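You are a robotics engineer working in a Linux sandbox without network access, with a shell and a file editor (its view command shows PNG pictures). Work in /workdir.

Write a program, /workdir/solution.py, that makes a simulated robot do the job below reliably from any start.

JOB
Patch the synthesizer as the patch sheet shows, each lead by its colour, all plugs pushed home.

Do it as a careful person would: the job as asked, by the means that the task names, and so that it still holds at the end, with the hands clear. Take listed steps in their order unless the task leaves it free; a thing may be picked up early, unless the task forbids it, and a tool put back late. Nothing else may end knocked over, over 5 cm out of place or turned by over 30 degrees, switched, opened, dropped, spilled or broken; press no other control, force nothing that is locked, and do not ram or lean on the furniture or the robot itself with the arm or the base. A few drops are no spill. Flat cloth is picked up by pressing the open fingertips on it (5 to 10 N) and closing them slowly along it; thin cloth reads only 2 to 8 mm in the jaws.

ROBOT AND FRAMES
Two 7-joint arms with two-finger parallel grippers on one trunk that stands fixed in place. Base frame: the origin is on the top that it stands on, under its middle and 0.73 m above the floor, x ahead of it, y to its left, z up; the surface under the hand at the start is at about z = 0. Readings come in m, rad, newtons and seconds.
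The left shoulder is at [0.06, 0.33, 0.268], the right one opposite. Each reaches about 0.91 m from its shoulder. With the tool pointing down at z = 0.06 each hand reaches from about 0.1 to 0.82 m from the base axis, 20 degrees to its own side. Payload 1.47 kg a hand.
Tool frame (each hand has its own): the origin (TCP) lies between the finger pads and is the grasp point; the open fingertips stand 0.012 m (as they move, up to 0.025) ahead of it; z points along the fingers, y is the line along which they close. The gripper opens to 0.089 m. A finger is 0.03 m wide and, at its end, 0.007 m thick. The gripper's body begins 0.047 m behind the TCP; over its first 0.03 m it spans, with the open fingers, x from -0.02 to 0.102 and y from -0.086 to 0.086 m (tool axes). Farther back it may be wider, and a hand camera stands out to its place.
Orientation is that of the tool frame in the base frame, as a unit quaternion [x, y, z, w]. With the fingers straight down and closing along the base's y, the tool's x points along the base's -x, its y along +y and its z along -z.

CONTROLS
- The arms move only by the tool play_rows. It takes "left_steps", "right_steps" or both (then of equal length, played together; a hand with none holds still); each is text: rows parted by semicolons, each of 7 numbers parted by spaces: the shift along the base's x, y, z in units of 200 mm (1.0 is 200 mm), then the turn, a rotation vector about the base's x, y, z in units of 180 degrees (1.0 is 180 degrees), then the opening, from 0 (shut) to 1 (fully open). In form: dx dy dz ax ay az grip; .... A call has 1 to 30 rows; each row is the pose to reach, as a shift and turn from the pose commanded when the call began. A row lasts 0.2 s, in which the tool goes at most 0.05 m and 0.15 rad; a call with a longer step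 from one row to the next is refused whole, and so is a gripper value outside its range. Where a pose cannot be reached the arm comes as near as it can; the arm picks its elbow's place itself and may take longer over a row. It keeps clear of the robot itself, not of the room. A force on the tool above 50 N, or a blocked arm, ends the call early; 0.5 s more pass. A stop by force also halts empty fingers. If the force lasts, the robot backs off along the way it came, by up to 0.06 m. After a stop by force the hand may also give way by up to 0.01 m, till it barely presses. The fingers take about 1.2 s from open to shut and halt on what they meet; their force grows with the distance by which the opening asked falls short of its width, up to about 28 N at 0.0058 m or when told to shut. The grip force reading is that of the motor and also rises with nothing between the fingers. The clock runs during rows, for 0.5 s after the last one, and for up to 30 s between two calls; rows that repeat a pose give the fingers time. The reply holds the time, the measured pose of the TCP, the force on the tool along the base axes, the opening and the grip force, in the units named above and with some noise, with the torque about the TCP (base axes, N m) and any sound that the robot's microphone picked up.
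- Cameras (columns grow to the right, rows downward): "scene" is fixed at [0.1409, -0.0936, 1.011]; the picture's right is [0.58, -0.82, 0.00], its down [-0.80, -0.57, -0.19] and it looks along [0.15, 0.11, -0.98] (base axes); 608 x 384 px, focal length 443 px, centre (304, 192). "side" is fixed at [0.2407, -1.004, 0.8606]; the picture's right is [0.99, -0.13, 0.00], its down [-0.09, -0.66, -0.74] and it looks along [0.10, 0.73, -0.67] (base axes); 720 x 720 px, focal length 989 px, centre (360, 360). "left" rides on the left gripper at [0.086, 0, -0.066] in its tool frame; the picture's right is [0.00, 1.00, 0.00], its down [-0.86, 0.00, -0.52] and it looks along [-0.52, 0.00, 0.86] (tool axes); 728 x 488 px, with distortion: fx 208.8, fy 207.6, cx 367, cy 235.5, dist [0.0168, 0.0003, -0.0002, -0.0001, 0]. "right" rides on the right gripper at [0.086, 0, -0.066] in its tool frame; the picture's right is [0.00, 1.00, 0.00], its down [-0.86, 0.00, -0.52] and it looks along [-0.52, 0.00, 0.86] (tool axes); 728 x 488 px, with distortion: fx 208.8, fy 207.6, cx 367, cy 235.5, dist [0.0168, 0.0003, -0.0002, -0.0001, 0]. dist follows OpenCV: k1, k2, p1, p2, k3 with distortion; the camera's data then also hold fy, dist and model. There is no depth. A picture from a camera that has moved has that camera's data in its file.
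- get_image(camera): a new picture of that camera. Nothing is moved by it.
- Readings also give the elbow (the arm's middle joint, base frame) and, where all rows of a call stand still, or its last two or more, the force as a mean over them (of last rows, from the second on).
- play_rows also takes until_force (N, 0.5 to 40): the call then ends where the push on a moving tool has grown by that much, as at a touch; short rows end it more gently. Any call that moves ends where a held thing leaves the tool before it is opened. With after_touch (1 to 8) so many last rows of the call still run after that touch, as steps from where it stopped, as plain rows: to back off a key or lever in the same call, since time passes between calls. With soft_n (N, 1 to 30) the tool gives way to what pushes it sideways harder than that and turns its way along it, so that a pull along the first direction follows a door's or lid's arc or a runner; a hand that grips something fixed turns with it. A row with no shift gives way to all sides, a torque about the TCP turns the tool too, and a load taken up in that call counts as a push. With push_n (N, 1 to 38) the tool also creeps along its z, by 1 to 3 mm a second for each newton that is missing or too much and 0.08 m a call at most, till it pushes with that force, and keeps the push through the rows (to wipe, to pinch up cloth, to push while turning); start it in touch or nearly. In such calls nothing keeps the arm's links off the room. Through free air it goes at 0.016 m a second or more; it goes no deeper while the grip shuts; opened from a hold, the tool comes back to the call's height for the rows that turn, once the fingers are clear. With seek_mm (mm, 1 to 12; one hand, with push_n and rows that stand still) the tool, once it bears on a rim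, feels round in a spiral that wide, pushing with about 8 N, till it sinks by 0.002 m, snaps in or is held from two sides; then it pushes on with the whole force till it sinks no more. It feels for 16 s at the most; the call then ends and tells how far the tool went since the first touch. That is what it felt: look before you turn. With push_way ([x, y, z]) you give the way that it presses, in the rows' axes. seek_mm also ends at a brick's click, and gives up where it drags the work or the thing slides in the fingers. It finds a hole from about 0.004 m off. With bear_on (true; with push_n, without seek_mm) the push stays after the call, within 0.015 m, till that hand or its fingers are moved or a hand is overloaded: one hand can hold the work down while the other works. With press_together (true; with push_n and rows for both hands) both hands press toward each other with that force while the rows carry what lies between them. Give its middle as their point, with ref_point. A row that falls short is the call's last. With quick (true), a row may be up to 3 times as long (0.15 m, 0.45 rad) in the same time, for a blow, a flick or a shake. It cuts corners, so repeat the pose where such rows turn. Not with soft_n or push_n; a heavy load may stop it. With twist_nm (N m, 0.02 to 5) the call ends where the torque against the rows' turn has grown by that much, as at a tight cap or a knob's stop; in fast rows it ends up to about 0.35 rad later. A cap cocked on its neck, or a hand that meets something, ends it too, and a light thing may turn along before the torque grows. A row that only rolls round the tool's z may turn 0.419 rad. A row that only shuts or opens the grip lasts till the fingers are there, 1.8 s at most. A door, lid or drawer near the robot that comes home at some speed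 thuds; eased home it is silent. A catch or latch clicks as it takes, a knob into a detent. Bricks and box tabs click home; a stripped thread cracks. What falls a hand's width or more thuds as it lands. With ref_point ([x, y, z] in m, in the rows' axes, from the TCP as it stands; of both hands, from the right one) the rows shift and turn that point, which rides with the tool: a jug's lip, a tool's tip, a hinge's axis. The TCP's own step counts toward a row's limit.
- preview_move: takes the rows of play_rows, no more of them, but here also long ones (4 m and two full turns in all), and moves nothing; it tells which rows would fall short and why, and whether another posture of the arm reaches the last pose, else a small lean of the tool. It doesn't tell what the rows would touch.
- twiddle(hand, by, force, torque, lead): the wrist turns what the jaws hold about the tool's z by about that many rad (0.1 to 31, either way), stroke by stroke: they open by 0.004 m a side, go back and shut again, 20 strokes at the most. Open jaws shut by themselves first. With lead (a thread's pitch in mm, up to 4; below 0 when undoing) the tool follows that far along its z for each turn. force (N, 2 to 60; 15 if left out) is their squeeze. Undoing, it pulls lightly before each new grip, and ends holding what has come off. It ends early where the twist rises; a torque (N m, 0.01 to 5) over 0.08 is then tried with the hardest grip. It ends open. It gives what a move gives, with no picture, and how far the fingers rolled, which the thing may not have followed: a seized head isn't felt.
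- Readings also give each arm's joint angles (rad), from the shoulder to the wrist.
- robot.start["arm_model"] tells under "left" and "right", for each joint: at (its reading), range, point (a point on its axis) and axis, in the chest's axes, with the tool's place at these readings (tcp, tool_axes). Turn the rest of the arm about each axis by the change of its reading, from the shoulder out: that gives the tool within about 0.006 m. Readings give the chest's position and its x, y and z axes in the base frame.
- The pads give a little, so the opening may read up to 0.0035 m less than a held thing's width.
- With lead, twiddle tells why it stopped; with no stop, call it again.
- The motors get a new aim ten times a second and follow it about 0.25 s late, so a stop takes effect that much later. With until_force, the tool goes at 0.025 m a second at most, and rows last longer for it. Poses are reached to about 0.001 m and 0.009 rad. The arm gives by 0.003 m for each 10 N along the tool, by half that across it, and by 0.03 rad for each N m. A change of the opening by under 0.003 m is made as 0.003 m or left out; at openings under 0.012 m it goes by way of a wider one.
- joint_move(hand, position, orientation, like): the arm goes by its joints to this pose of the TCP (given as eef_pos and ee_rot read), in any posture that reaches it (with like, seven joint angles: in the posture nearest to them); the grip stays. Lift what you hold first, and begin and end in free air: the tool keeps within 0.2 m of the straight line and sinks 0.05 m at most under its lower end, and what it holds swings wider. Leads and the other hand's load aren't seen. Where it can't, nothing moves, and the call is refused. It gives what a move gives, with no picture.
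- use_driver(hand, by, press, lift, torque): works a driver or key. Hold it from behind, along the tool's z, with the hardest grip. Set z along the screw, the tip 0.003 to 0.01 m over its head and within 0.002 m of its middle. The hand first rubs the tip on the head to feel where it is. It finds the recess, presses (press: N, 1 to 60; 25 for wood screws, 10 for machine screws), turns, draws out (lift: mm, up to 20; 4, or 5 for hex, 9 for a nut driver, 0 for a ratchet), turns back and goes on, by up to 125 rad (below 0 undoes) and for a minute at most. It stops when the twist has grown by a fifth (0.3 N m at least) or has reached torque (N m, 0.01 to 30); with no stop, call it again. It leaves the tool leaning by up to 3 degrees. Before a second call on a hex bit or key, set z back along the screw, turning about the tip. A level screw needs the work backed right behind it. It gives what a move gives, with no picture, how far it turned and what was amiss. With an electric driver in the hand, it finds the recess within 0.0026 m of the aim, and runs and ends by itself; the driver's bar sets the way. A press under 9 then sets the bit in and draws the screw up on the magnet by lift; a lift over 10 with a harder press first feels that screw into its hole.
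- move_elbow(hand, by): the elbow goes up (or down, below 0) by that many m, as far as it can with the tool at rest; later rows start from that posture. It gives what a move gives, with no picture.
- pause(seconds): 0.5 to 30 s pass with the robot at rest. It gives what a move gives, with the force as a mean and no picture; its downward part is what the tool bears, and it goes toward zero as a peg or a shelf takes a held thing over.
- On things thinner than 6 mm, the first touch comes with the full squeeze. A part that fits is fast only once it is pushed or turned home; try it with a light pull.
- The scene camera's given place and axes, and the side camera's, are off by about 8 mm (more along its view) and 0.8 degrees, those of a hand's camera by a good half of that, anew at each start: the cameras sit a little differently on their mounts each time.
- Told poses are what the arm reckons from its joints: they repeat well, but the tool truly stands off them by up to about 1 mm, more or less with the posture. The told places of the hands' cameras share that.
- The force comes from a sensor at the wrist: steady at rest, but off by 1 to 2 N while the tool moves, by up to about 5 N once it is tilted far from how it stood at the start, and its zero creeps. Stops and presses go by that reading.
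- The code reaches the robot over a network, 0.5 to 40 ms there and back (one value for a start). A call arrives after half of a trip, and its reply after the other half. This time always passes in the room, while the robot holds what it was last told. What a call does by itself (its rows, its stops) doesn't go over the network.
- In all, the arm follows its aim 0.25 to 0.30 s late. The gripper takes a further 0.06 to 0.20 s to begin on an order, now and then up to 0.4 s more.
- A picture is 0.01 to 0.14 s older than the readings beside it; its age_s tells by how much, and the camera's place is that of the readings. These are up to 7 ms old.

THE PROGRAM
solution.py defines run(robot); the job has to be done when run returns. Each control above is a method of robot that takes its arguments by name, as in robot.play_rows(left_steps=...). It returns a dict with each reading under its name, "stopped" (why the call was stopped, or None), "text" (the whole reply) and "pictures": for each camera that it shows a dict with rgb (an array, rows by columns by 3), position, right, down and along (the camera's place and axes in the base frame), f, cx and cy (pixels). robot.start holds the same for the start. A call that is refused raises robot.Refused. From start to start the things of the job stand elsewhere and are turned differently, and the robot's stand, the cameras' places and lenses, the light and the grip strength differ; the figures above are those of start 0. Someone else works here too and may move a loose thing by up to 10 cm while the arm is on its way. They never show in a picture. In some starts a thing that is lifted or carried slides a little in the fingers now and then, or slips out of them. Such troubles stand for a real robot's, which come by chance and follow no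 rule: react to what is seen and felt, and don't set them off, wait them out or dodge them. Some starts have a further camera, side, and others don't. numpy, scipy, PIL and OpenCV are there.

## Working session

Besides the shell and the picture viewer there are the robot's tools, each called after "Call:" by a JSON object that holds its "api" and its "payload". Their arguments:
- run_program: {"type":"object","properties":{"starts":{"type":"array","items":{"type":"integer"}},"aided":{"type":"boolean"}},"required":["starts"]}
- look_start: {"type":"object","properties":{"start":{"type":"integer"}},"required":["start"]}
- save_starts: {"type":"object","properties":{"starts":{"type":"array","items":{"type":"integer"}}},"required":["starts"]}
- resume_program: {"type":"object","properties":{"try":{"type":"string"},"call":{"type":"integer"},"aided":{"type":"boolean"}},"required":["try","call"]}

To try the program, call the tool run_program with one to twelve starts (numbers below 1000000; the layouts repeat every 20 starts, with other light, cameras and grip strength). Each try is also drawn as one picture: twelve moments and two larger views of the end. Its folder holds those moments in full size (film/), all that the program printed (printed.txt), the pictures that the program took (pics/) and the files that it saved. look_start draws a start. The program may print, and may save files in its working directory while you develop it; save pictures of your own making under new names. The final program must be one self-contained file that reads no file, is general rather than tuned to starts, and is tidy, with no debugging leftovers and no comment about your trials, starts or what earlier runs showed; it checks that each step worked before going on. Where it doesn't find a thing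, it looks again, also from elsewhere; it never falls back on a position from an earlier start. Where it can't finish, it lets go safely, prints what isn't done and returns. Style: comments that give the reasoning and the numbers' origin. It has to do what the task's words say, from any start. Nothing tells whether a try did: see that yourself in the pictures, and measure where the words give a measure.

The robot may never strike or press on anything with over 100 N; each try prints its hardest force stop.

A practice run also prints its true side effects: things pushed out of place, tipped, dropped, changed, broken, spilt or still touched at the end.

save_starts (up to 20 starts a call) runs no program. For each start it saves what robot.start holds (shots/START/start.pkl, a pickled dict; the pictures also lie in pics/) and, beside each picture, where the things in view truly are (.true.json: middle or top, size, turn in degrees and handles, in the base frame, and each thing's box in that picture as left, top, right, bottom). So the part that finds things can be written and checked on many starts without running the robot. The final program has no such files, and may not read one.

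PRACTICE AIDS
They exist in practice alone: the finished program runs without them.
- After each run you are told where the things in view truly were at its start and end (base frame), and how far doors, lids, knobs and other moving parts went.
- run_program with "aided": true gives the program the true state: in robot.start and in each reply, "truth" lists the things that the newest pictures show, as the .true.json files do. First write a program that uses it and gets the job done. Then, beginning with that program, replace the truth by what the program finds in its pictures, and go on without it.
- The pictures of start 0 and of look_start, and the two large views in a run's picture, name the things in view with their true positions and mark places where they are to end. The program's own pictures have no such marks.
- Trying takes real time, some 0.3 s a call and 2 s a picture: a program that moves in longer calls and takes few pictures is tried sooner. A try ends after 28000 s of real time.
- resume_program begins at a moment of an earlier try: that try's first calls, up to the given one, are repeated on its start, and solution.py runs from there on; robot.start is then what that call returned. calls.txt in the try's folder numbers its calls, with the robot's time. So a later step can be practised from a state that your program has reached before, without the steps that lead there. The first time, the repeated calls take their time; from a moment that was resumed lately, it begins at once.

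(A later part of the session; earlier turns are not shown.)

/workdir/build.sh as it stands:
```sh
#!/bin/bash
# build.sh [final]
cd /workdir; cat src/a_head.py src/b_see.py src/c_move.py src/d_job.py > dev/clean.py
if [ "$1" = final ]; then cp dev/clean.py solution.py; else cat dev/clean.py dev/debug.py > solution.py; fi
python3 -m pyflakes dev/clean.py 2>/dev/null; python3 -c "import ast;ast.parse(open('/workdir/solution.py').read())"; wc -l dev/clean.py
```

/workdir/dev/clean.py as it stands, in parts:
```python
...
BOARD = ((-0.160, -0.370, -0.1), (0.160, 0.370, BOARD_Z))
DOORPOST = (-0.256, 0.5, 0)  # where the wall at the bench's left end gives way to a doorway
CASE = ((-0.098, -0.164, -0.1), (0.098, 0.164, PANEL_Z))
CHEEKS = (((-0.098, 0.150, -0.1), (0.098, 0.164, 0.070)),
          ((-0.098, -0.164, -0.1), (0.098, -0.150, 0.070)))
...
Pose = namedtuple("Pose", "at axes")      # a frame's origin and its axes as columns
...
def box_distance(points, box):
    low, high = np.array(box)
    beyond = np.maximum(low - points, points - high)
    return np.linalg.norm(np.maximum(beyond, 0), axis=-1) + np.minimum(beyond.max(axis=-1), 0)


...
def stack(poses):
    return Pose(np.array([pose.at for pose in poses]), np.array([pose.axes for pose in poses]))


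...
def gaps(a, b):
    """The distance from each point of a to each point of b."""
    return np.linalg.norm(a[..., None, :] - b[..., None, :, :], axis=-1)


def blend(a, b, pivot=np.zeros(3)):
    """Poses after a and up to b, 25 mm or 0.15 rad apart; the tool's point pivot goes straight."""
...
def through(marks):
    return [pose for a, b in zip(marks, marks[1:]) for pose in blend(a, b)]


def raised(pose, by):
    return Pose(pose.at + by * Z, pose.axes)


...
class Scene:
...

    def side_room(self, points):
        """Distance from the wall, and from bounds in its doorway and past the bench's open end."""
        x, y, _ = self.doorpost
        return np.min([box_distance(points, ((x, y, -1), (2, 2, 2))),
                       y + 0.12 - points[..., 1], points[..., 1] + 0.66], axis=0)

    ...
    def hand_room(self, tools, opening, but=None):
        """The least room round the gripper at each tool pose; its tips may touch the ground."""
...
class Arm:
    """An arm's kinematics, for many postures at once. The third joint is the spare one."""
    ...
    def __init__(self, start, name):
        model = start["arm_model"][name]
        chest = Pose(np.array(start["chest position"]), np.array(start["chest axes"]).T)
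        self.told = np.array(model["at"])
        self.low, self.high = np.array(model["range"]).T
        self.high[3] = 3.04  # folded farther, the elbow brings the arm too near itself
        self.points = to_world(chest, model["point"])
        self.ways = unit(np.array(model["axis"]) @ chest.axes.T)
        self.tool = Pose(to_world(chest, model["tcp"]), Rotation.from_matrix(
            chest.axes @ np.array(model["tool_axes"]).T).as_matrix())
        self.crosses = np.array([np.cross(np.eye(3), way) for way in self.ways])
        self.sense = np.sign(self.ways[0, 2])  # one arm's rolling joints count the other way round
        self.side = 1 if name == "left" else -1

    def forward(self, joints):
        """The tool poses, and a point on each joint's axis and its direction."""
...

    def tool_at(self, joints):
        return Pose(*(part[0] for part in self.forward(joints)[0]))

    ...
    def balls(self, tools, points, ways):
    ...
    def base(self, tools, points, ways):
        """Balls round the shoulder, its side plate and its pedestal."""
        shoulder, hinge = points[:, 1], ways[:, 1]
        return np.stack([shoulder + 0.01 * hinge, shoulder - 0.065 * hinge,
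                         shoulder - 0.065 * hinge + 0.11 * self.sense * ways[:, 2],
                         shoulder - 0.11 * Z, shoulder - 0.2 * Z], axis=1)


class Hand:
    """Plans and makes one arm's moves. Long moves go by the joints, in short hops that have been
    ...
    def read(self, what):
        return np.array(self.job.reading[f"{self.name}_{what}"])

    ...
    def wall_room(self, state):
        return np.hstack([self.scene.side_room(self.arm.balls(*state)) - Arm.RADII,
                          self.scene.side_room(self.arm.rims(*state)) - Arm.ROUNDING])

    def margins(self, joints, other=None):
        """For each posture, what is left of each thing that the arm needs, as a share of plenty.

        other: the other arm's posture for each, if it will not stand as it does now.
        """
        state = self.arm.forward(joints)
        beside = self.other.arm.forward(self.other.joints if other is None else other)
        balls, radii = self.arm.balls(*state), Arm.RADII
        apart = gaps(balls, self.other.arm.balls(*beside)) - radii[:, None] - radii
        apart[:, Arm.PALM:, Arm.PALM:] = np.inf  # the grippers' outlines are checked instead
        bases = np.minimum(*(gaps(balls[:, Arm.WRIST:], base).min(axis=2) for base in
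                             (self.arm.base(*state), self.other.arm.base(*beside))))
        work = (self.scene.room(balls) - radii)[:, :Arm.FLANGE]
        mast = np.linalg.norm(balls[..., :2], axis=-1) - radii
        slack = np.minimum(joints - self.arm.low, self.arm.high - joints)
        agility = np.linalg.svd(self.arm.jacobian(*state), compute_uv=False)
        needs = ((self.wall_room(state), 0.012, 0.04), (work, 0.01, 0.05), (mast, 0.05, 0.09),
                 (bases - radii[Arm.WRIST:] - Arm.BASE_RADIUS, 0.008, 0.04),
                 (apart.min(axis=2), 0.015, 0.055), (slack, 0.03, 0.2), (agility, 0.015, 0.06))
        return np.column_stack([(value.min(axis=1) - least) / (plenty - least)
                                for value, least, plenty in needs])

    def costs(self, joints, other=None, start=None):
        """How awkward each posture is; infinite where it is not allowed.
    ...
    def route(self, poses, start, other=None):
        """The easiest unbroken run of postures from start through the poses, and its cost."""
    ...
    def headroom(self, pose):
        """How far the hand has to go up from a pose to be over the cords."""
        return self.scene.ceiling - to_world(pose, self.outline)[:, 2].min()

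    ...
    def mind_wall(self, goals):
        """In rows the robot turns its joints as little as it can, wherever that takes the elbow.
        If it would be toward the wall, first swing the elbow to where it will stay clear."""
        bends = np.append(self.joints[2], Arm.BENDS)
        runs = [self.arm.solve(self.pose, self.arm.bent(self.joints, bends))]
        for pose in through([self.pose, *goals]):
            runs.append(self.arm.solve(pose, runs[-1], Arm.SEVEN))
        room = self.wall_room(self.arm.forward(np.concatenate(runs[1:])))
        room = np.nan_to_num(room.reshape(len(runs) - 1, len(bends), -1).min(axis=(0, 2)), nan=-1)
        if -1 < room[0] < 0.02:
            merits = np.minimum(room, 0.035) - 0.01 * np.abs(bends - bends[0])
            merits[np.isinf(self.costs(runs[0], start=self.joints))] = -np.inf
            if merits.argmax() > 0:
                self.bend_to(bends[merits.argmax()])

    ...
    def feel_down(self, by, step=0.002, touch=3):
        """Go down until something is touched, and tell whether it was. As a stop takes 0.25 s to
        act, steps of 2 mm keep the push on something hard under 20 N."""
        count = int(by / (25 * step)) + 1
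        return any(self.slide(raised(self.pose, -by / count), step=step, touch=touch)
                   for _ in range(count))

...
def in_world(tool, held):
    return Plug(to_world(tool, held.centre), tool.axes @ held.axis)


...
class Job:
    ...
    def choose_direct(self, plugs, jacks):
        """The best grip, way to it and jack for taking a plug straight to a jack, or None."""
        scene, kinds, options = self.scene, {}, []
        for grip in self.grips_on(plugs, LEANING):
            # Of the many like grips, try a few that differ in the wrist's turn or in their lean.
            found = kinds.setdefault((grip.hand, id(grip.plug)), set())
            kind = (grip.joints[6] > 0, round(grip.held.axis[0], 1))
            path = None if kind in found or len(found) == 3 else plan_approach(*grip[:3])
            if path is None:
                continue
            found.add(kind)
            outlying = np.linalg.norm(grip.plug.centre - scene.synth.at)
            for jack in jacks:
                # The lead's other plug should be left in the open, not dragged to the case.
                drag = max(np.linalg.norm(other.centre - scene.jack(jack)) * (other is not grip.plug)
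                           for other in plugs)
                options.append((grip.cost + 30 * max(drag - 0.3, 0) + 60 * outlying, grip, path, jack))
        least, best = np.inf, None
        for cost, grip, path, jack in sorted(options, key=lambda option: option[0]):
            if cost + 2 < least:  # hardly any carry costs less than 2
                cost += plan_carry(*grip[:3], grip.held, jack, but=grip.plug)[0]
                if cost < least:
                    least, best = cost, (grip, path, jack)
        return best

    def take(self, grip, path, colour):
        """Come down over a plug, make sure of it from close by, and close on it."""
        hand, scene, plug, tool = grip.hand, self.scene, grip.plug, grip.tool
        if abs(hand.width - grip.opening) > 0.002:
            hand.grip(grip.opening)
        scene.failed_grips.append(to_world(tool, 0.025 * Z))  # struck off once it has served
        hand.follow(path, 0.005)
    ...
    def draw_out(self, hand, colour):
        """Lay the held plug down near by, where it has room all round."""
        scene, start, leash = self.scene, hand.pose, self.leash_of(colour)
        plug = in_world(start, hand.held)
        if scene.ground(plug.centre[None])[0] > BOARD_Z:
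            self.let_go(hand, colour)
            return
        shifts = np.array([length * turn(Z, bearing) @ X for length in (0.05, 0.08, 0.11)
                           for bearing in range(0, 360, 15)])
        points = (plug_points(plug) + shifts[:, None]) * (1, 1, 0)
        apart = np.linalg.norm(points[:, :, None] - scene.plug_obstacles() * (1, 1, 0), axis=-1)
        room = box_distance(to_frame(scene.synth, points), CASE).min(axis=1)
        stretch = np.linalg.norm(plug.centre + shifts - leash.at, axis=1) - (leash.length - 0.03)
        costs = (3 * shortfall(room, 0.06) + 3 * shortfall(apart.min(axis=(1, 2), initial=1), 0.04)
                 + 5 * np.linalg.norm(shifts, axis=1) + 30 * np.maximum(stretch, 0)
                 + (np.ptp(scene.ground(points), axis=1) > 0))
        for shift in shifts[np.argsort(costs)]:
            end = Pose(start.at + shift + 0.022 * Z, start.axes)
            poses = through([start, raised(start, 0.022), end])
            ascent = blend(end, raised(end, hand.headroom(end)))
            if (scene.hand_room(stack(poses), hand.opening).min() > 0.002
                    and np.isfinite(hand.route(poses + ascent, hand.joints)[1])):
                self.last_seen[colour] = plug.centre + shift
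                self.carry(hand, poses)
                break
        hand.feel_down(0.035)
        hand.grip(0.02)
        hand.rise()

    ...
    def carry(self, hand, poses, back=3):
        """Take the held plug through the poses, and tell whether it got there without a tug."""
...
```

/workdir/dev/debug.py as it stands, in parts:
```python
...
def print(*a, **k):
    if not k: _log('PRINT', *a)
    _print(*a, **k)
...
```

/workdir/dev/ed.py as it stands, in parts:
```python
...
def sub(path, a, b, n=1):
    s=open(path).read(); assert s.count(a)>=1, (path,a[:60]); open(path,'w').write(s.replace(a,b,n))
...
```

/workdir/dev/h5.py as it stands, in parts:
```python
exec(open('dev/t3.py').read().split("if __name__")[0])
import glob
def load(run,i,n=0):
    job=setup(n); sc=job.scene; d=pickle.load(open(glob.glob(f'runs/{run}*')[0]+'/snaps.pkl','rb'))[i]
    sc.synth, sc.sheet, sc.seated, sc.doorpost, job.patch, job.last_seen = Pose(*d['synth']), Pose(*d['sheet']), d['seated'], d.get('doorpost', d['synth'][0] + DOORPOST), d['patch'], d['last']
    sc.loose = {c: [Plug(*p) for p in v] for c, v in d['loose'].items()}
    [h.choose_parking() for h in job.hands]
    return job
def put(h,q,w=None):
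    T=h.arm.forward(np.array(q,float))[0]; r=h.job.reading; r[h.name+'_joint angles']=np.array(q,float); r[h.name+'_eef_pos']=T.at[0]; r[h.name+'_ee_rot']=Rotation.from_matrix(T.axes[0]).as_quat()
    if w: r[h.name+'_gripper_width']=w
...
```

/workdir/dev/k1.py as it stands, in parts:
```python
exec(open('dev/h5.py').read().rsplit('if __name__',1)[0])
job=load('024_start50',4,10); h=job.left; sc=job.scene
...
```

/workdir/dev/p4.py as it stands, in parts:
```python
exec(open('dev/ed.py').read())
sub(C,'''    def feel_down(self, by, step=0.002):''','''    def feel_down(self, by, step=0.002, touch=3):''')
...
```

```bash
cd /workdir && ./sg 024_start40 8 '' 200 | tail -28; ./sg 024_start40 9 '' 200 | tail -48
```

```text
choose_grip
<- choose_grip 0.2s left c[ 0.2746 -0.2023 0.0174] ax[-0.975 -0.148 -0.167] open 0.023 cost 7.08 held [-0.0391 -0. 0.0152] [0.98 0. 0.21] q [ 1.23 0.58 -0. 1.82 0.06 0.75 -1.81]
take yellow
play_ l #530 t1158 [0.5603, 0.3303, 0.5721] q [-0. -0.45 0. 1.95 0.01 0.7 -2.31] F [1.0, 2.2, -0.3] w 0.0228 
joint l #531 t1159 [0.548, 0.0776, 0.4735] q [ 0.47 -0.15 0.01 1.72 0.01 0.99 -2.09] F [1.1, 1.5, -0.3] w 0.0228 
joint l #532 t1162 [0.3916, -0.1324, 0.3715] q [ 0.89 0.15 0.05 1.51 0.03 1.27 -1.9 ] dq0.05 F [0.9, 1.1, 0.0] w 0.0228 
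joint l #533 t1163 [0.2452, -0.2062, 0.3116] q [ 1.21 0.32 0.01 1.38 0.03 1.44 -1.77] F [0.4, 0.7, 0.2] w 0.0228 
joint l #534 t1164 [0.2451, -0.2072, 0.1971] q [ 1.19 0.36 0.04 1.66 0.03 1.13 -1.77] dq0.04 F [0.4, 1.3, 0.0] w 0.0228 
joint l #535 t1165 [0.2452, -0.2071, 0.1509] q [ 1.18 0.4 0.05 1.73 0.02 1.01 -1.77] dq0.05 F [0.8, 1.1, 0.1] w 0.0228 
play_ l #536 t1171 [0.2448, -0.2066, 0.0652] q [ 1.17 0.53 0.07 1.81 0.01 0.81 -1.78] F [0.5, 1.2, 0.3] w 0.0228 4 
view 72 left [ 0.162 -0.221 0.139]
<- fit_plug 0.1s ([72], 'yellow', 'c[ 0.2724 -0.202 0.0174] ax[-0.977 -0.134 -0.167]', [[1.0, 0.96]])
play_ l #537 t1173 [0.2448, -0.2067, 0.0561] q [ 1.16 0.55 0.07 1.81 0.01 0.79 -1.78] F [0.5, 0.7, 0.2] w 0.0228 3 
play_ l #538 t1176 [0.2453, -0.207, 0.0345] q [ 1.16 0.59 0.07 1.82 0. 0.75 -1.77] F [0.3, 1.2, 0.5] w 0.0228 3 [r13 TOUCH']
play_ l #539 t1177 [0.2451, -0.207, 0.0354] q [ 1.16 0.59 0.07 1.82 0. 0.75 -1.77] F [0.3, 1.0, 0.2] w 0.0228 
play_ l #540 t1178 [0.2451, -0.207, 0.0353] q [ 1.16 0.59 0.07 1.82 0. 0.75 -1.77] F [0.2, 1.0, 0.0] w 0.0065 
<- take 7.6s c[ 0.2746 -0.2026 0.0174] ax[-0.975 -0.146 -0.167]
TRUTH []
draw_out yellow
play_ l #541 t1181 [0.2195, -0.2012, 0.0574] q [ 1.18 0.51 0.1 1.87 -0. 0.77 -1.73] F [-2.9, 0.5, -0.2] w 0.0065 3.5 [r8 TOUCH']
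play_ l #542 t1184 [0.2481, -0.2067, 0.0354] q [ 1.14 0.59 0.09 1.81 -0.01 0.75 -1.77] F [0.4, 0.7, 0.5] w 0.0065 8 
PRINT A cord has tugged at the hand.
play_ l #543 t1185 [0.2482, -0.207, 0.0354] q [ 1.14 0.59 0.09 1.81 -0.01 0.75 -1.77] F [0.1, 0.9, 0.3] w 0.0065 3 [r3 TOUCH']
play_ l #544 t1186 [0.2482, -0.207, 0.0354] q [ 1.14 0.59 0.09 1.81 -0.01 0.75 -1.77] F [0.2, 1.0, -0.1] w 0.0201 
play_ l #545 t1191 [0.2476, -0.2062, 0.1273] q [ 1.11 0.44 0.12 1.76 -0.01 0.96 -1.76] F [0.1, 1.1, 0.2] w 0.0201 3 
play_ l #546 t1195 [0.2493, -0.2072, 0.219] q [ 1.09 0.35 0.15 1.61 -0.01 1.19 -1.76] F [0.2, 1.0, -0.1] w 0.0201 3 
play_ l #547 t1200 [0.2476, -0.2067, 0.3099] q [ 1.09 0.34 0.17 1.38 -0.01 1.44 -1.75] F [0.4, 1.0, -0.1] w 0.0201 3 
TRUTH []
joint r #567 t1238 [0.4546, -0.4034, 0.4411] q [-0.28 -0.61 0. 2.16 0.2 1.1 -0.92] F [-0.3, 0.2, -0.6] w 0.0355 
joint r #568 t1240 [0.5282, -0.3671, 0.5224] q [-0.06 -0.5 -0.03 2.02 0.04 0.85 -1.79] dq0.04 F [-0.2, 0.2, -0.3] w 0.0355 
joint r #569 t1242 [0.5608, -0.3302, 0.5722] q [-0.01 -0.45 0.01 1.95 0. 0.7 -2.3 ] F [-0.3, 0.3, -0.2] w 0.0355 
choose_grip
<- choose_grip 0.2s left c[ 0.2776 -0.202 0.0175] ax[-0.98 -0.162 -0.115] open 0.023 cost 6.53 held [-0.0394 0. 0.0142] [0.98 0. 0.21] q [ 1.21 0.59 -0. 1.8 0.13 0.77 -1.87]
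take yellow
play_ l #570 t1244 [0.5607, 0.3298, 0.5718] q [-0.01 -0.45 0.01 1.95 0. 0.7 -2.3 ] F [0.9, 1.8, -0.2] w 0.0228 
joint l #571 t1246 [0.5505, 0.0827, 0.4748] q [ 0.45 -0.15 0. 1.72 0.04 0.99 -2.12] F [0.6, 1.0, -0.8] w 0.0228 
joint l #572 t1248 [0.395, -0.1322, 0.3708] q [ 0.86 0.16 0.06 1.5 0.06 1.28 -1.91] dq0.06 F [0.5, 0.8, 0.0] w 0.0228 
joint l #573 t1249 [0.2489, -0.2067, 0.3118] q [ 1.19 0.34 0. 1.37 0.09 1.45 -1.79] F [0.1, 0.1, 0.4] w 0.0228 
joint l #574 t1251 [0.2482, -0.2065, 0.1971] q [ 1.17 0.37 0.03 1.65 0.09 1.15 -1.81] F [0.7, 0.4, 0.1] w 0.0228 
joint l #575 t1252 [0.2483, -0.2065, 0.1509] q [ 1.16 0.42 0.04 1.72 0.09 1.03 -1.82] dq0.05 F [-0.1, 0.6, 0.0] w 0.0228 
play_ l #576 t1257 [0.2489, -0.207, 0.0668] q [ 1.15 0.54 0.06 1.78 0.08 0.84 -1.83] F [0.2, 0.4, 0.3] w 0.0228 4 
view 77 left [ 0.171 -0.222 0.145]
<- fit_plug 0.1s ([77], 'yellow', 'c[ 0.2748 -0.202 0.0175] ax[-0.982 -0.151 -0.115]', [[1.0, 0.97]])
play_ l #577 t1259 [0.2484, -0.207, 0.0563] q [ 1.15 0.56 0.06 1.79 0.07 0.81 -1.82] F [0.0, 0.6, 0.4] w 0.0228 3 
play_ l #578 t1262 [0.2486, -0.2072, 0.0349] q [ 1.15 0.6 0.07 1.8 0.07 0.77 -1.82] F [0.2, 0.7, 0.7] w 0.0228 3 [r13 TOUCH']
play_ l #579 t1263 [0.2485, -0.2073, 0.0359] q [ 1.15 0.6 0.07 1.8 0.07 0.77 -1.82] F [0.2, 0.6, 0.3] w 0.0228 
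play_ l #580 t1265 [0.2485, -0.2073, 0.0358] q [ 1.15 0.6 0.07 1.8 0.07 0.77 -1.82] F [0.1, 0.7, 0.3] w 0.0065 
<- take 7.6s c[ 0.2777 -0.2024 0.0175] ax[-0.98 -0.162 -0.115]
TRUTH []
draw_out yellow
play_ l #581 t1269 [0.1828, -0.2076, 0.0574] q [ 1.22 0.5 0.11 1.89 0.05 0.76 -1.7 ] F [0.4, 0.8, -0.1] w 0.0065 3.5 
play_ l #582 t1272 [0.1386, -0.2074, 0.0585] q [ 1.27 0.47 0.14 1.93 0.04 0.74 -1.61] F [0.5, 0.6, -0.1] w 0.0065 3.5 
play_ l #583 t1276 [0.1382, -0.2069, 0.0268] q [ 1.3 0.53 0.11 1.94 0.05 0.67 -1.62] F [0.7, 0.4, 0.7] w 0.0065 3 [r18 TOUCH']
play_ l #584 t1277 [0.1381, -0.2069, 0.0268] q [ 1.3 0.53 0.11 1.94 0.05 0.67 -1.62] F [0.6, 0.6, 0.4] w 0.0201 
play_ l #585 t1281 [0.1384, -0.2071, 0.106] q [ 1.28 0.39 0.13 1.91 0.05 0.85 -1.61] F [0.3, 0.7, -0.1] w 0.0201 3 ['left hand out of reach, approached as far as the arm can: row 11 (row 11: the arm w
play_ l #586 t1285 [0.1377, -0.2066, 0.027] q [ 1.3 0.53 0.11 1.94 0.05 0.67 -1.62] F [0.0, 0.1, 0.3] w 0.0201 8 
PRINT The left hand is held back on its way up.
play_ l #587 t1286 [0.1216, -0.2098, 0.0266] q [ 1.32 0.54 0.12 1.94 0.04 0.67 -1.59] F [0.5, 0.4, 0.0] w 0.0201 3 ['left hand out of reach, approached as far as the arm can: row 2 (row 2: the arm wou
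play_ l #588 t1287 [0.1221, -0.2101, 0.0369] q [ 1.32 0.52 0.12 1.94 0.04 0.69 -1.59] F [0.2, 0.5, 0.1] w 0.0201 3 ['left hand out of reach, approached as far as the arm can: row 2 (row 2: the arm wou
play_ l #589 t1289 [0.1214, -0.2092, 0.0261] q [ 1.32 0.53 0.12 1.94 0.04 0.66 -1.59] F [0.1, 0.7, 0.4] w 0.0201 8 
PRINT The left hand is held back on its way up.
play_ l #590 t1292 [0.1877, -0.1983, 0.0262] q [ 1.2 0.54 0.12 1.93 0.04 0.68 -1.71] F [0.1, 0.4, -0.1] w 0.0201 3 
play_ l #591 t1297 [0.1874, -0.1985, 0.1211] q [ 1.21 0.37 0.1 1.88 0.06 0.9 -1.71] F [0.3, 0.7, 0.0] w 0.0201 3 
play_ l #592 t1298 [0.1875, -0.1988, 0.1285] q [ 1.21 0.36 0.11 1.87 0.06 0.92 -1.71] F [0.3, 0.6, 0.1] w 0.0201 3 ['left hand out of reach, approached as far as the arm can: row 2 (row 2: the arm wou
play_ l #593 t1302 [0.1876, -0.1981, 0.0493] q [ 1.2 0.49 0.12 1.93 0.04 0.74 -1.71] F [-0.1, 0.4, 0.8] w 0.0201 8 
PRINT The left hand is held back on its way up.
play_ l #594 t1304 [0.1595, -0.237, 0.0499] q [ 1.25 0.58 0.13 1.78 0.02 0.78 -1.63] F [0.0, 0.8, 0.3] w 0.0201 3 ["left hand out of reach, approached as far as the arm can: row 6 (row 6: the arm woul
play_ l #595 t1307 [0.1631, -0.2322, 0.1111] q [ 1.26 0.47 0.11 1.77 0.04 0.92 -1.64] F [0.0, 0.4, 0.0] w 0.0201 3 ['left hand out of reach, approached as far as the arm can: row 9 (row 9: the arm wou
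play_ l #596 t1311 [0.1593, -0.2372, 0.0504] q [ 1.26 0.58 0.12 1.78 0.03 0.79 -1.63] F [-0.1, 0.3, 0.2] w 0.0201 8 
PRINT The left hand is held back on its way up.
play_ l #597 t1315 [0.1305, -0.1577, 0.0499] q [ 1.24 0.36 0.16 2.15 0.05 0.64 -1.62] F [0.0, 0.2, 0.2] w 0.0201 3 
play_ l #598 t1319 [0.1307, -0.1575, 0.1451] q [ 1.21 0.18 0.19 2.08 0.07 0.89 -1.62] F [0.0, 0.3, -0.2] w 0.0201 3 
joint l #599 t1321 [0.1307, -0.1574, 0.145] q [ 0.8 0.21 0.62 2.08 -0.05 0.89 -1.54] F [0.4, 0.2, 0.2] w 0.0201 
play_ l #600 t1325 [0.1304, -0.1581, 0.2407] q [ 0.78 0.09 0.64 1.92 0.04 1.15 -1.58] F [0.0, 0.2, -0.2] w 0.0201 3 
play_ l #601 t1329 [0.1307, -0.1575, 0.3112] q [ 0.77 0.06 0.64 1.75 0.05 1.35 -1.58] F [0.1, 0.2, 0.2] w 0.0201 3 
TRUTH []
```

```bash
cd /workdir && grep -h "out of reach" runs/02[0-9]*/log.txt | sed 's/.*\(play_ . #[0-9]*\) t[0-9]* \(\[[^]]*\]\) q \(\[[^]]*\]\).*as far as the arm can/\1 \2 \3/' | cut -c1-330 | head -30
```

```text
play_ r #701 [0.276, 0.3365, 0.2303] [ 1.14  1.09  0.55  0.42 -0.48  1.65 -1.52]: row 2 (row 2: the arm is stretched; short by 0.005 m and 0.0 rad)']
play_ r #702 [0.275, 0.3354, 0.2379] [ 1.16  1.09  0.52  0.39 -0.47  1.67 -1.52]: row 2 (row 2: the arm is stretched; short by 0.006 m and 0.0 rad)']
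play_ l #767 [0.1941, -0.2045, 0.134] [ 1.23  0.36  0.09  1.85  0.    0.92 -1.65]: row 1 (row 1: the arm would meet the other arm; short by 0.009 m and 0.0 rad)']
play_ l #768 [0.1941, -0.2045, 0.1339] [ 1.23  0.36  0.09  1.85  0.    0.92 -1.65]: row 1 (row 1: the arm would meet the other arm; short by 0.014 m and 0.0 rad)']
play_ l #769 [0.1941, -0.2045, 0.1339] [ 1.23  0.36  0.09  1.85  0.    0.92 -1.65]: row 1 (row 1: the arm would meet the other arm; short by 0.007 m and 0.0 rad)']
play_ l #770 [0.1941, -0.2045, 0.134] [ 1.23  0.36  0.09  1.85  0.    0.92 -1.65]: row 1 (row 1: the arm would meet the other arm; short by 0.016 m and 0.0 rad)']
play_ l #771 [0.1941, -0.2045, 0.134] [ 1.23  0.36  0.09  1.85  0.    0.92 -1.65]: row 1 (row 1: the arm would meet the other arm; short by 0.007 m and 0.0 rad)']
play_ l #772 [0.1941, -0.2045, 0.134] [ 1.23  0.36  0.09  1.85  0.    0.92 -1.65]: row 1 (row 1: the arm would meet the other arm; short by 0.016 m and 0.0 rad)']
play_ l #773 [0.1941, -0.2045, 0.1339] [ 1.23  0.36  0.09  1.85  0.    0.92 -1.65]: row 1 (row 1: the arm would meet the other arm; short by 0.007 m and 0.0 rad)']
play_ l #774 [0.1941, -0.2045, 0.1339] [ 1.23  0.36  0.09  1.85  0.    0.92 -1.65]: row 1 (row 1: the arm would meet the other arm; short by 0.016 m and 0.0 rad)']
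play_ l #775 [0.1941, -0.2045, 0.134] [ 1.23  0.36  0.09  1.85  0.    0.92 -1.65]: row 1 (row 1: the arm would meet the other arm; short by 0.007 m and 0.0 rad)']
play_ l #776 [0.1941, -0.2045, 0.1339] [ 1.23  0.36  0.09  1.85  0.    0.92 -1.65]: row 1 (row 1: the arm would meet the other arm; short by 0.016 m and 0.0 rad)']
play_ l #777 [0.1941, -0.2045, 0.134] [ 1.23  0.36  0.09  1.85  0.    0.92 -1.65]: row 1 (row 1: the arm would meet the other arm; short by 0.007 m and 0.0 rad)']
play_ l #778 [0.1941, -0.2045, 0.134] [ 1.23  0.36  0.09  1.85  0.    0.92 -1.65]: row 1 (row 1: the arm would meet the other arm; short by 0.016 m and 0.0 rad)']
play_ l #312 [0.2775, -0.3012, 0.2886] [ 1.19  0.96  0.22  0.42 -0.18  1.76  0.23]: row 10 (row 10: the arm is stretched; short by 0.006 m and 0.0 rad)', 'hardest press of base, trunk or arm so far: 42 N', 'stops so far: 1']
play_ l #315 [0.2905, -0.3251, 0.2166] [ 1.14  1.12  0.51  0.38 -0.46  1.69  0.27]: row 4 (row 4: the arm is stretched; short by 0.007 m and 0.0 rad)', 'hardest press of base, trunk or arm so far: 42 N', 'stops so far: 1']
play_ l #316 [0.2899, -0.3225, 0.2235] [ 1.15  1.13  0.5   0.34 -0.45  1.71  0.26]: row 2 (row 2: the arm is stretched; short by 0.009 m and 0.0 rad)', 'hardest press of base, trunk or arm so far: 42 N', 'stops so far: 1']
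play_ r #445 [0.3057, 0.1567, 0.2056] [ 1.24  1.16  0.15  0.36 -0.52  2.28 -0.55]: row 12 (row 12: the arm is stretched; short by 0.009 m and 0.0 rad)', 'hardest press of base, trunk or arm so far: 42 N', 'stops so far: 1']
play_ r #446 [0.3054, 0.1551, 0.2144] [ 1.25  1.14  0.14  0.38 -0.52  2.29 -0.55]: row 2 (row 2: the arm is stretched; short by 0.009 m and 0.0 rad)', 'hardest press of base, trunk or arm so far: 42 N', 'stops so far: 1']
play_ r #448 [0.304, 0.1712, 0.1399] [ 1.25  1.26  0.11  0.37 -0.46  2.18 -0.51]: row 2 (row 2: the arm is stretched; short by 0.003 m and 0.0 rad)', 'hardest press of base, trunk or arm so far: 42 N', 'stops so far: 1']
play_ r #449 [0.3022, 0.1697, 0.1562] [ 1.31  1.21 -0.17  0.43 -0.23  2.16 -0.56]: row 3 (row 3: the arm is stretched; short by 0.009 m and 0.0 rad)', 'hardest press of base, trunk or arm so far: 42 N', 'stops so far: 1']
play_ r #459 [0.3488, 0.1578, 0.1393] [ 1.17  1.24  0.19  0.4  -0.56  2.15 -0.56]: row 8 (row 8: the arm is stretched; short by 0.01 m and 0.0 rad)', 'hardest press of base, trunk or arm so far: 42 N', 'stops so far: 1']
play_ r #460 [0.3479, 0.1554, 0.1608] [ 1.18  1.22  0.18  0.38 -0.56  2.18 -0.58]: row 4 (row 4: the arm is stretched; short by 0.008 m and 0.0 rad)', 'hardest press of base, trunk or arm so far: 42 N', 'stops so far: 1']
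play_ r #462 [0.3116, 0.1694, 0.1386] [ 1.24  1.26  0.14  0.36 -0.49  2.18 -0.52]: row 5 (row 5: the arm is stretched; short by 0.01 m and 0.0 rad)', 'hardest press of base, trunk or arm so far: 42 N', 'stops so far: 1']
play_ r #463 [0.3109, 0.1674, 0.1607] [ 1.31  1.2  -0.18  0.43 -0.23  2.16 -0.58]: row 4 (row 4: the arm is stretched; short by 0.008 m and 0.0 rad)', 'hardest press of base, trunk or arm so far: 42 N', 'stops so far: 1']
play_ r #467 [0.3459, 0.1258, 0.2618] [ 1.3   1.04 -0.4   0.48 -0.17  2.25 -0.78]: row 6 (row 6: the arm is stretched; short by 0.008 m and 0.0 rad)', 'hardest press of base, trunk or arm so far: 42 N', 'stops so far: 1']
play_ l #585 [0.1384, -0.2071, 0.106] [ 1.28  0.39  0.13  1.91  0.05  0.85 -1.61]: row 11 (row 11: the arm would meet the other arm; short by 0.008 m and 0.0 rad)']
play_ l #587 [0.1216, -0.2098, 0.0266] [ 1.32  0.54  0.12  1.94  0.04  0.67 -1.59]: row 2 (row 2: the arm would meet the other arm; short by 0.004 m and 0.0 rad)']
play_ l #588 [0.1221, -0.2101, 0.0369] [ 1.32  0.52  0.12  1.94  0.04  0.69 -1.59]: row 2 (row 2: the arm would meet the other arm; short by 0.006 m and 0.0 rad)']
play_ l #592 [0.1875, -0.1988, 0.1285] [ 1.21  0.36  0.11  1.87  0.06  0.92 -1.71]: row 2 (row 2: the arm would meet the other arm; short by 0.009 m and 0.0 rad)']
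```

```bash
cd /workdir && cat > dev/k5.py <<'E'
exec(open('dev/h5.py').read().rsplit('if __name__',1)[0])
import re
np.set_printoptions(precision=3,suppress=True,linewidth=200)
job=load('024_start40',9,0); h=job.left; sc=job.scene
put(job.right,Hand.PARKED)
print(job.right.arm.base(*job.right.arm.forward(Hand.PARKED))[0])
def show(q,tag):
    q=np.array(q); st=h.arm.forward(q); b=h.arm.balls(*st)[0]; be=job.right.arm.forward(Hand.PARKED)
    g=gaps(b,job.right.arm.base(*be)[0])-Arm.RADII[:,None]-0.06; a=gaps(b,job.right.arm.balls(*be)[0])-Arm.RADII[:,None]-Arm.RADII
    print(tag,'base',g.min().round(3),np.unravel_index(g.argmin(),g.shape),'arm',a.min().round(3),np.unravel_index(a.argmin(),a.shape),'cam',b[14],'wrist',b[8],b[10])
for q in ([1.23,0.36,0.09,1.85,0,0.92,-1.65],[1.28,0.39,0.13,1.91,0.05,0.85,-1.61],[1.32,0.54,0.12,1.94,0.04,0.67,-1.59],[1.32,0.52,0.12,1.94,0.04,0.69,-1.59],[1.21,0.36,0.11,1.87,0.06,0.92,-1.71],[1.25,0.58,0.13,1.78,0.02,0.78,-1.63],[1.26,0.47,0.11,1.77,0.04,0.92,-1.64]): show(q,'stop')
for q in ([1.11,0.44,0.12,1.76,-0.01,0.96,-1.76],[1.09,0.35,0.15,1.61,-0.01,1.19,-1.76],[1.21,0.18,0.19,2.08,0.07,0.89,-1.62],[0.78,0.09,0.64,1.92,0.04,1.15,-1.58],[1.27,0.47,0.14,1.93,0.04,0.74,-1.61],[1.28,0.53,0.06,1.59,0.04,1.02,1.47],[1.27,0.45,0.07,1.42,0.03,1.27,1.48]): show(q,'pass')
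E
python3 dev/k5.py | sed 's/np.int64//g'; grep -l "would meet the other" runs/*/log.txt; grep -h REFUSED runs/*/log.txt | sed 's/.*the robot refused a move//' | cut -c1-150 | sort | uniq -c | sort -rn | head
```

```text
[[ 0.06  -0.32   0.268]
 [ 0.06  -0.395  0.268]
 [ 0.012 -0.395  0.367]
 [ 0.06  -0.33   0.158]
 [ 0.06  -0.33   0.068]]
stop base 0.029 ((14), (0)) arm 0.115 ((10), (0)) cam [ 0.11  -0.22   0.229] wrist [ 0.222 -0.117  0.381] [ 0.203 -0.201  0.377]
stop base 0.025 ((12), (3)) arm 0.087 ((10), (0)) cam [ 0.057 -0.22   0.201] wrist [ 0.182 -0.121  0.347] [ 0.158 -0.204  0.343]
stop base 0.016 ((12), (4)) arm 0.115 ((10), (0)) cam [ 0.041 -0.223  0.122] wrist [ 0.168 -0.125  0.268] [ 0.142 -0.207  0.264]
stop base 0.019 ((12), (4)) arm 0.11 ((10), (0)) cam [ 0.041 -0.222  0.131] wrist [ 0.168 -0.125  0.277] [ 0.142 -0.207  0.273]
stop base 0.033 ((14), (0)) arm 0.12 ((10), (0)) cam [ 0.104 -0.213  0.227] wrist [ 0.222 -0.112  0.373] [ 0.206 -0.197  0.369]
stop base -0.008 ((14), (3)) arm 0.113 ((10), (0)) cam [ 0.083 -0.252  0.15 ] wrist [ 0.206 -0.15   0.294] [ 0.184 -0.233  0.291]
stop base 0.012 ((14), (3)) arm 0.093 ((10), (0)) cam [ 0.085 -0.243  0.205] wrist [ 0.208 -0.145  0.352] [ 0.186 -0.228  0.347]
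pass base 0.065 ((14), (0)) arm 0.164 ((10), (0)) cam [ 0.166 -0.218  0.219] wrist [ 0.273 -0.119  0.371] [ 0.261 -0.204  0.365]
pass base 0.062 ((14), (0)) arm 0.108 ((10), (7)) cam [ 0.165 -0.22   0.315] wrist [ 0.273 -0.12   0.467] [ 0.26  -0.205  0.462]
pass base 0.061 ((14), (0)) arm 0.109 ((10), (0)) cam [ 0.051 -0.172  0.241] wrist [ 0.175 -0.072  0.387] [ 0.152 -0.155  0.383]
pass base 0.057 ((12), (0)) arm 0.085 ((14), (0)) cam [ 0.046 -0.173  0.339] wrist [ 0.175 -0.074  0.483] [ 0.148 -0.156  0.48 ]
pass base 0.017 ((14), (3)) arm 0.106 ((10), (0)) cam [ 0.058 -0.223  0.159] wrist [ 0.183 -0.122  0.304] [ 0.159 -0.205  0.301]
pass base 0.037 ((12), (3)) arm 0.093 ((10), (0)) cam [ 0.287 -0.242  0.22 ] wrist [ 0.227 -0.17   0.379] [ 0.207 -0.254  0.375]
pass base 0.033 ((12), (0)) arm 0.085 ((11), (0)) cam [ 0.289 -0.241  0.321] wrist [ 0.229 -0.169  0.48 ] [ 0.208 -0.252  0.476]
runs/019_start9/log.txt
runs/020_start5/log.txt
runs/024_start40/log.txt
     25 : it found no way there; nothing moved
```

```bash
cd /workdir && cp -r src dev/old7 && cat dev/ed.py dev/h8.py && cat > dev/e1.py <<'E'
exec(open('dev/ed.py').read())
sub(A,'''DOORPOST = (-0.256, 0.5, 0)  # where the wall at the bench's left end gives way to a doorway
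''','''DOORPOST = (-0.256, 0.5, 0)  # where the wall at the bench's left end gives way to a doorway
ROOM_DEPTH = 0.62            # from there to the framed boards on the wall behind the bench
''')
sub(C,'''    def side_room(self, points):
        """Distance from the wall, and from bounds in its doorway and past the bench's open end."""
        x, y, _ = self.doorpost
        return np.min([box_distance(points, ((x, y, -1), (2, 2, 2))),
''','''    def side_room(self, points):
        """Distance from the walls, and from bounds in the doorway and past the bench's open end."""
        x, y, _ = self.doorpost
        return np.min([box_distance(points, ((x, y, -1), (2, 2, 2))), x + ROOM_DEPTH - points[..., 0],
''')
sub(C,'self.high[3] = 3.04  # folded','self.high[3] = 2.98  # folded')
sub(C,'''        bases = np.minimum(*(gaps(balls[:, Arm.WRIST:], base).min(axis=2) for base in
                             (self.arm.base(*state), self.other.arm.base(*beside))))
''','''        own, others = (gaps(balls[:, Arm.WRIST:], base).min(axis=2) - radii[Arm.WRIST:] - Arm.BASE_RADIUS
                       for base in (self.arm.base(*state), self.other.arm.base(*beside)))
''')
sub(C,'''                 (bases - radii[Arm.WRIST:] - Arm.BASE_RADIUS, 0.008, 0.04),
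                 (apart.min(axis=2), 0.015, 0.055), (slack, 0.03, 0.2), (agility, 0.015, 0.06))
''','''                 (own, 0.008, 0.04), (others, 0.028, 0.06), (apart.min(axis=2), 0.015, 0.055),
                 (self.arm.slack(joints), 0.03, 0.2), (agility, 0.015, 0.06))
''')
sub(C,'''        slack = np.minimum(joints - self.arm.low, self.arm.high - joints)
''','')
sub(C,'''    def tool_at(self, joints):
''','''    def slack(self, joints):
        return np.minimum(joints - self.low, self.high - joints)

    def tool_at(self, joints):
''')
sub(C,'''        room = self.wall_room(self.arm.forward(np.concatenate(runs[1:])))
''','''        joints = np.concatenate(runs[1:])
        # At the end of a joint's range, the robot swings the elbow aside by up to 4 cm.
        room = self.wall_room(self.arm.forward(joints))
        room -= 0.04 * (self.arm.slack(joints) < 0).any(axis=1, keepdims=True)
''')
sub(D,'''        for shift in shifts[np.argsort(costs)]:
            end = Pose(start.at + shift + 0.022 * Z, start.axes)
            poses = through([start, raised(start, 0.022), end])
            ascent = blend(end, raised(end, hand.headroom(end)))
            if (scene.hand_room(stack(poses), hand.opening).min() > 0.002
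                    and np.isfinite(hand.route(poses + ascent, hand.joints)[1])):
                self.last_seen[colour] = plug.centre + shift
                self.carry(hand, poses)
                break
        hand.feel_down(0.035)
''','''        least, best = np.inf, None
        for i in np.argsort(costs):
            end = Pose(start.at + shifts[i] + 0.022 * Z, start.axes)
            poses = through([start, raised(start, 0.022), end])
            if costs[i] < least and scene.hand_room(stack(poses), hand.opening).min() > 0.002:
                ascent = blend(end, raised(end, hand.headroom(end)))
                cost = costs[i] + hand.route(poses + ascent, hand.joints)[1] / 2
                if cost < least:
                    least, best = cost, poses
        if best:
            self.carry(hand, best)
        self.last_seen[colour] = in_world(hand.pose, hand.held).centre * (1, 1, 0) + plug.centre[2] * Z
        hand.feel_down(0.035)
''')
E
python3 dev/e1.py && ./build.sh && (time python3 dev/h8.py 5 9 10 2 2>&1 | cut -c1-220)
```

```text
A,B,C,D,G='src/a_head.py','src/b_see.py','src/c_move.py','src/d_job.py','dev/debug.py'
def sub(path, a, b, n=1):
    s=open(path).read(); assert s.count(a)>=1, (path,a[:60]); open(path,'w').write(s.replace(a,b,n))
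def cut(path, start, end, new=''):
    s=open(path).read(); i=s.index(start); j=s.index(end,i) if end else len(s); open(path,'w').write(s[:i]+new+s[j:])
exec(open('dev/h5.py').read().split("if __name__=='__main__':\n    job=load")[0])
def gs(g): return g and '%s y%.3f open %.3f cost %.2f ax %s q %s'%(g.hand.name,g.plug.centre[1],g.opening,g.cost,g.held.axis.round(2),g.joints.round(2))
for n in map(int,sys.argv[1:]):
    job=setup(n); sc=job.scene
    for h in job.hands: put(h,h.parked,0.03)
    job.patch=dict(blue=[('OUT',0),('IN',2)],yellow=[('OUT',1),('IN',5)],red=[('OUT',3),('IN',0)],green=[('OUT',5),('IN',3)])
    for c in ('red','green','blue','yellow'):
        t=time.time(); r=job.choose_direct(sc.loose[c],job.patch[c]); print(n,c,'%.1fs'%(time.time()-t),r and (gs(r[0]),len(r[1]),r[2]))
        for j in job.patch[c]: sc.seated[j]=c
        sc.loose[c]=[]
2081 dev/clean.py
5 red 2.0s ('right y-0.261 open 0.030 cost 0.85 ax [0.57 0.   0.82] q [-0.44  0.41  0.6   2.42 -0.03  1.33 -2.88]', 15, ('OUT', 3))
5 green 2.9s ('left y0.315 open 0.030 cost 1.94 ax [0.64 0.   0.77] q [-0.61  0.29  0.6   2.51 -0.07  1.28 -2.88]', 22, ('IN', 3))
5 blue 29.7s ('left y0.264 open 0.030 cost 0.88 ax [0.57 0.   0.82] q [-0.45  0.41  0.6   2.42 -0.04  1.34 -2.88]', 22, ('OUT', 0))
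5 yellow 9.9s ('right y-0.210 open 0.030 cost 0.82 ax [0.57 0.   0.82] q [-0.31  0.44  0.6   2.38  0.06  1.32 -2.82]', 22, ('IN', 5))
9 red 1.9s ('right y-0.283 open 0.030 cost 1.25 ax [ 0.57 -0.    0.82] q [-0.56  0.39  0.6   2.44 -0.02  1.32 -2.89]', 15, ('OUT', 3))
9 green 10.5s ('left y0.292 open 0.030 cost 1.85 ax [0.64 0.   0.77] q [-0.49  0.27  0.6   2.53 -0.06  1.27 -2.88]', 22, ('IN', 3))
9 blue 27.0s ('left y0.241 open 0.030 cost 0.97 ax [0.64 0.   0.77] q [-0.44  0.27  0.6   2.54  0.13  1.21 -2.88]', 21, ('OUT', 0))
9 yellow 5.6s ('right y-0.232 open 0.030 cost 0.82 ax [0.57 0.   0.82] q [-0.35  0.42  0.6   2.4   0.02  1.33 -2.85]', 22, ('IN', 5))
10 red 2.0s ('right y-0.311 open 0.030 cost 1.83 ax [ 0.64 -0.    0.77] q [-0.6   0.29  0.6   2.5  -0.06  1.27 -2.87]', 15, ('OUT', 3))
10 green 8.5s ('left y0.265 open 0.030 cost 1.86 ax [0.64 0.   0.77] q [-0.1   0.27  0.3   2.47  0.05  1.28 -2.92]', 22, ('IN', 3))
10 blue 26.7s ('right y0.214 open 0.030 cost 2.14 ax [0.57 0.   0.82] q [ 0.95  1.08 -0.    1.1   0.73  1.63 -2.41]', 21, ('OUT', 0))
10 yellow 6.9s ('right y-0.260 open 0.030 cost 0.86 ax [0.57 0.   0.82] q [-0.44  0.41  0.6   2.41 -0.03  1.34 -2.88]', 22, ('IN', 5))
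2 red 5.1s ('right y-0.369 open 0.030 cost 0.83 ax [0.57 0.   0.82] q [ 0.51  0.52 -0.6   2.24  0.14  1.43  2.87]', 57, ('OUT', 3))
2 green 6.6s ('right y0.207 open 0.030 cost 2.19 ax [ 0.64 -0.    0.77] q [ 0.89  1.01 -0.    1.19  0.72  1.51 -2.38]', 20, ('IN', 3))
2 blue 19.1s ('right y0.156 open 0.030 cost 2.14 ax [0.57 0.   0.82] q [ 0.83  1.02 -0.    1.21  0.65  1.66 -2.51]', 22, ('OUT', 0))
2 yellow 6.0s ('right y-0.318 open 0.030 cost 1.41 ax [ 0.5  -0.    0.87] q [-0.64  0.61  0.6   2.18 -0.15  1.51 -2.84]', 23, ('IN', 5))
real	2m51.038s
user	2m39.853s
sys	0m11.193s
```

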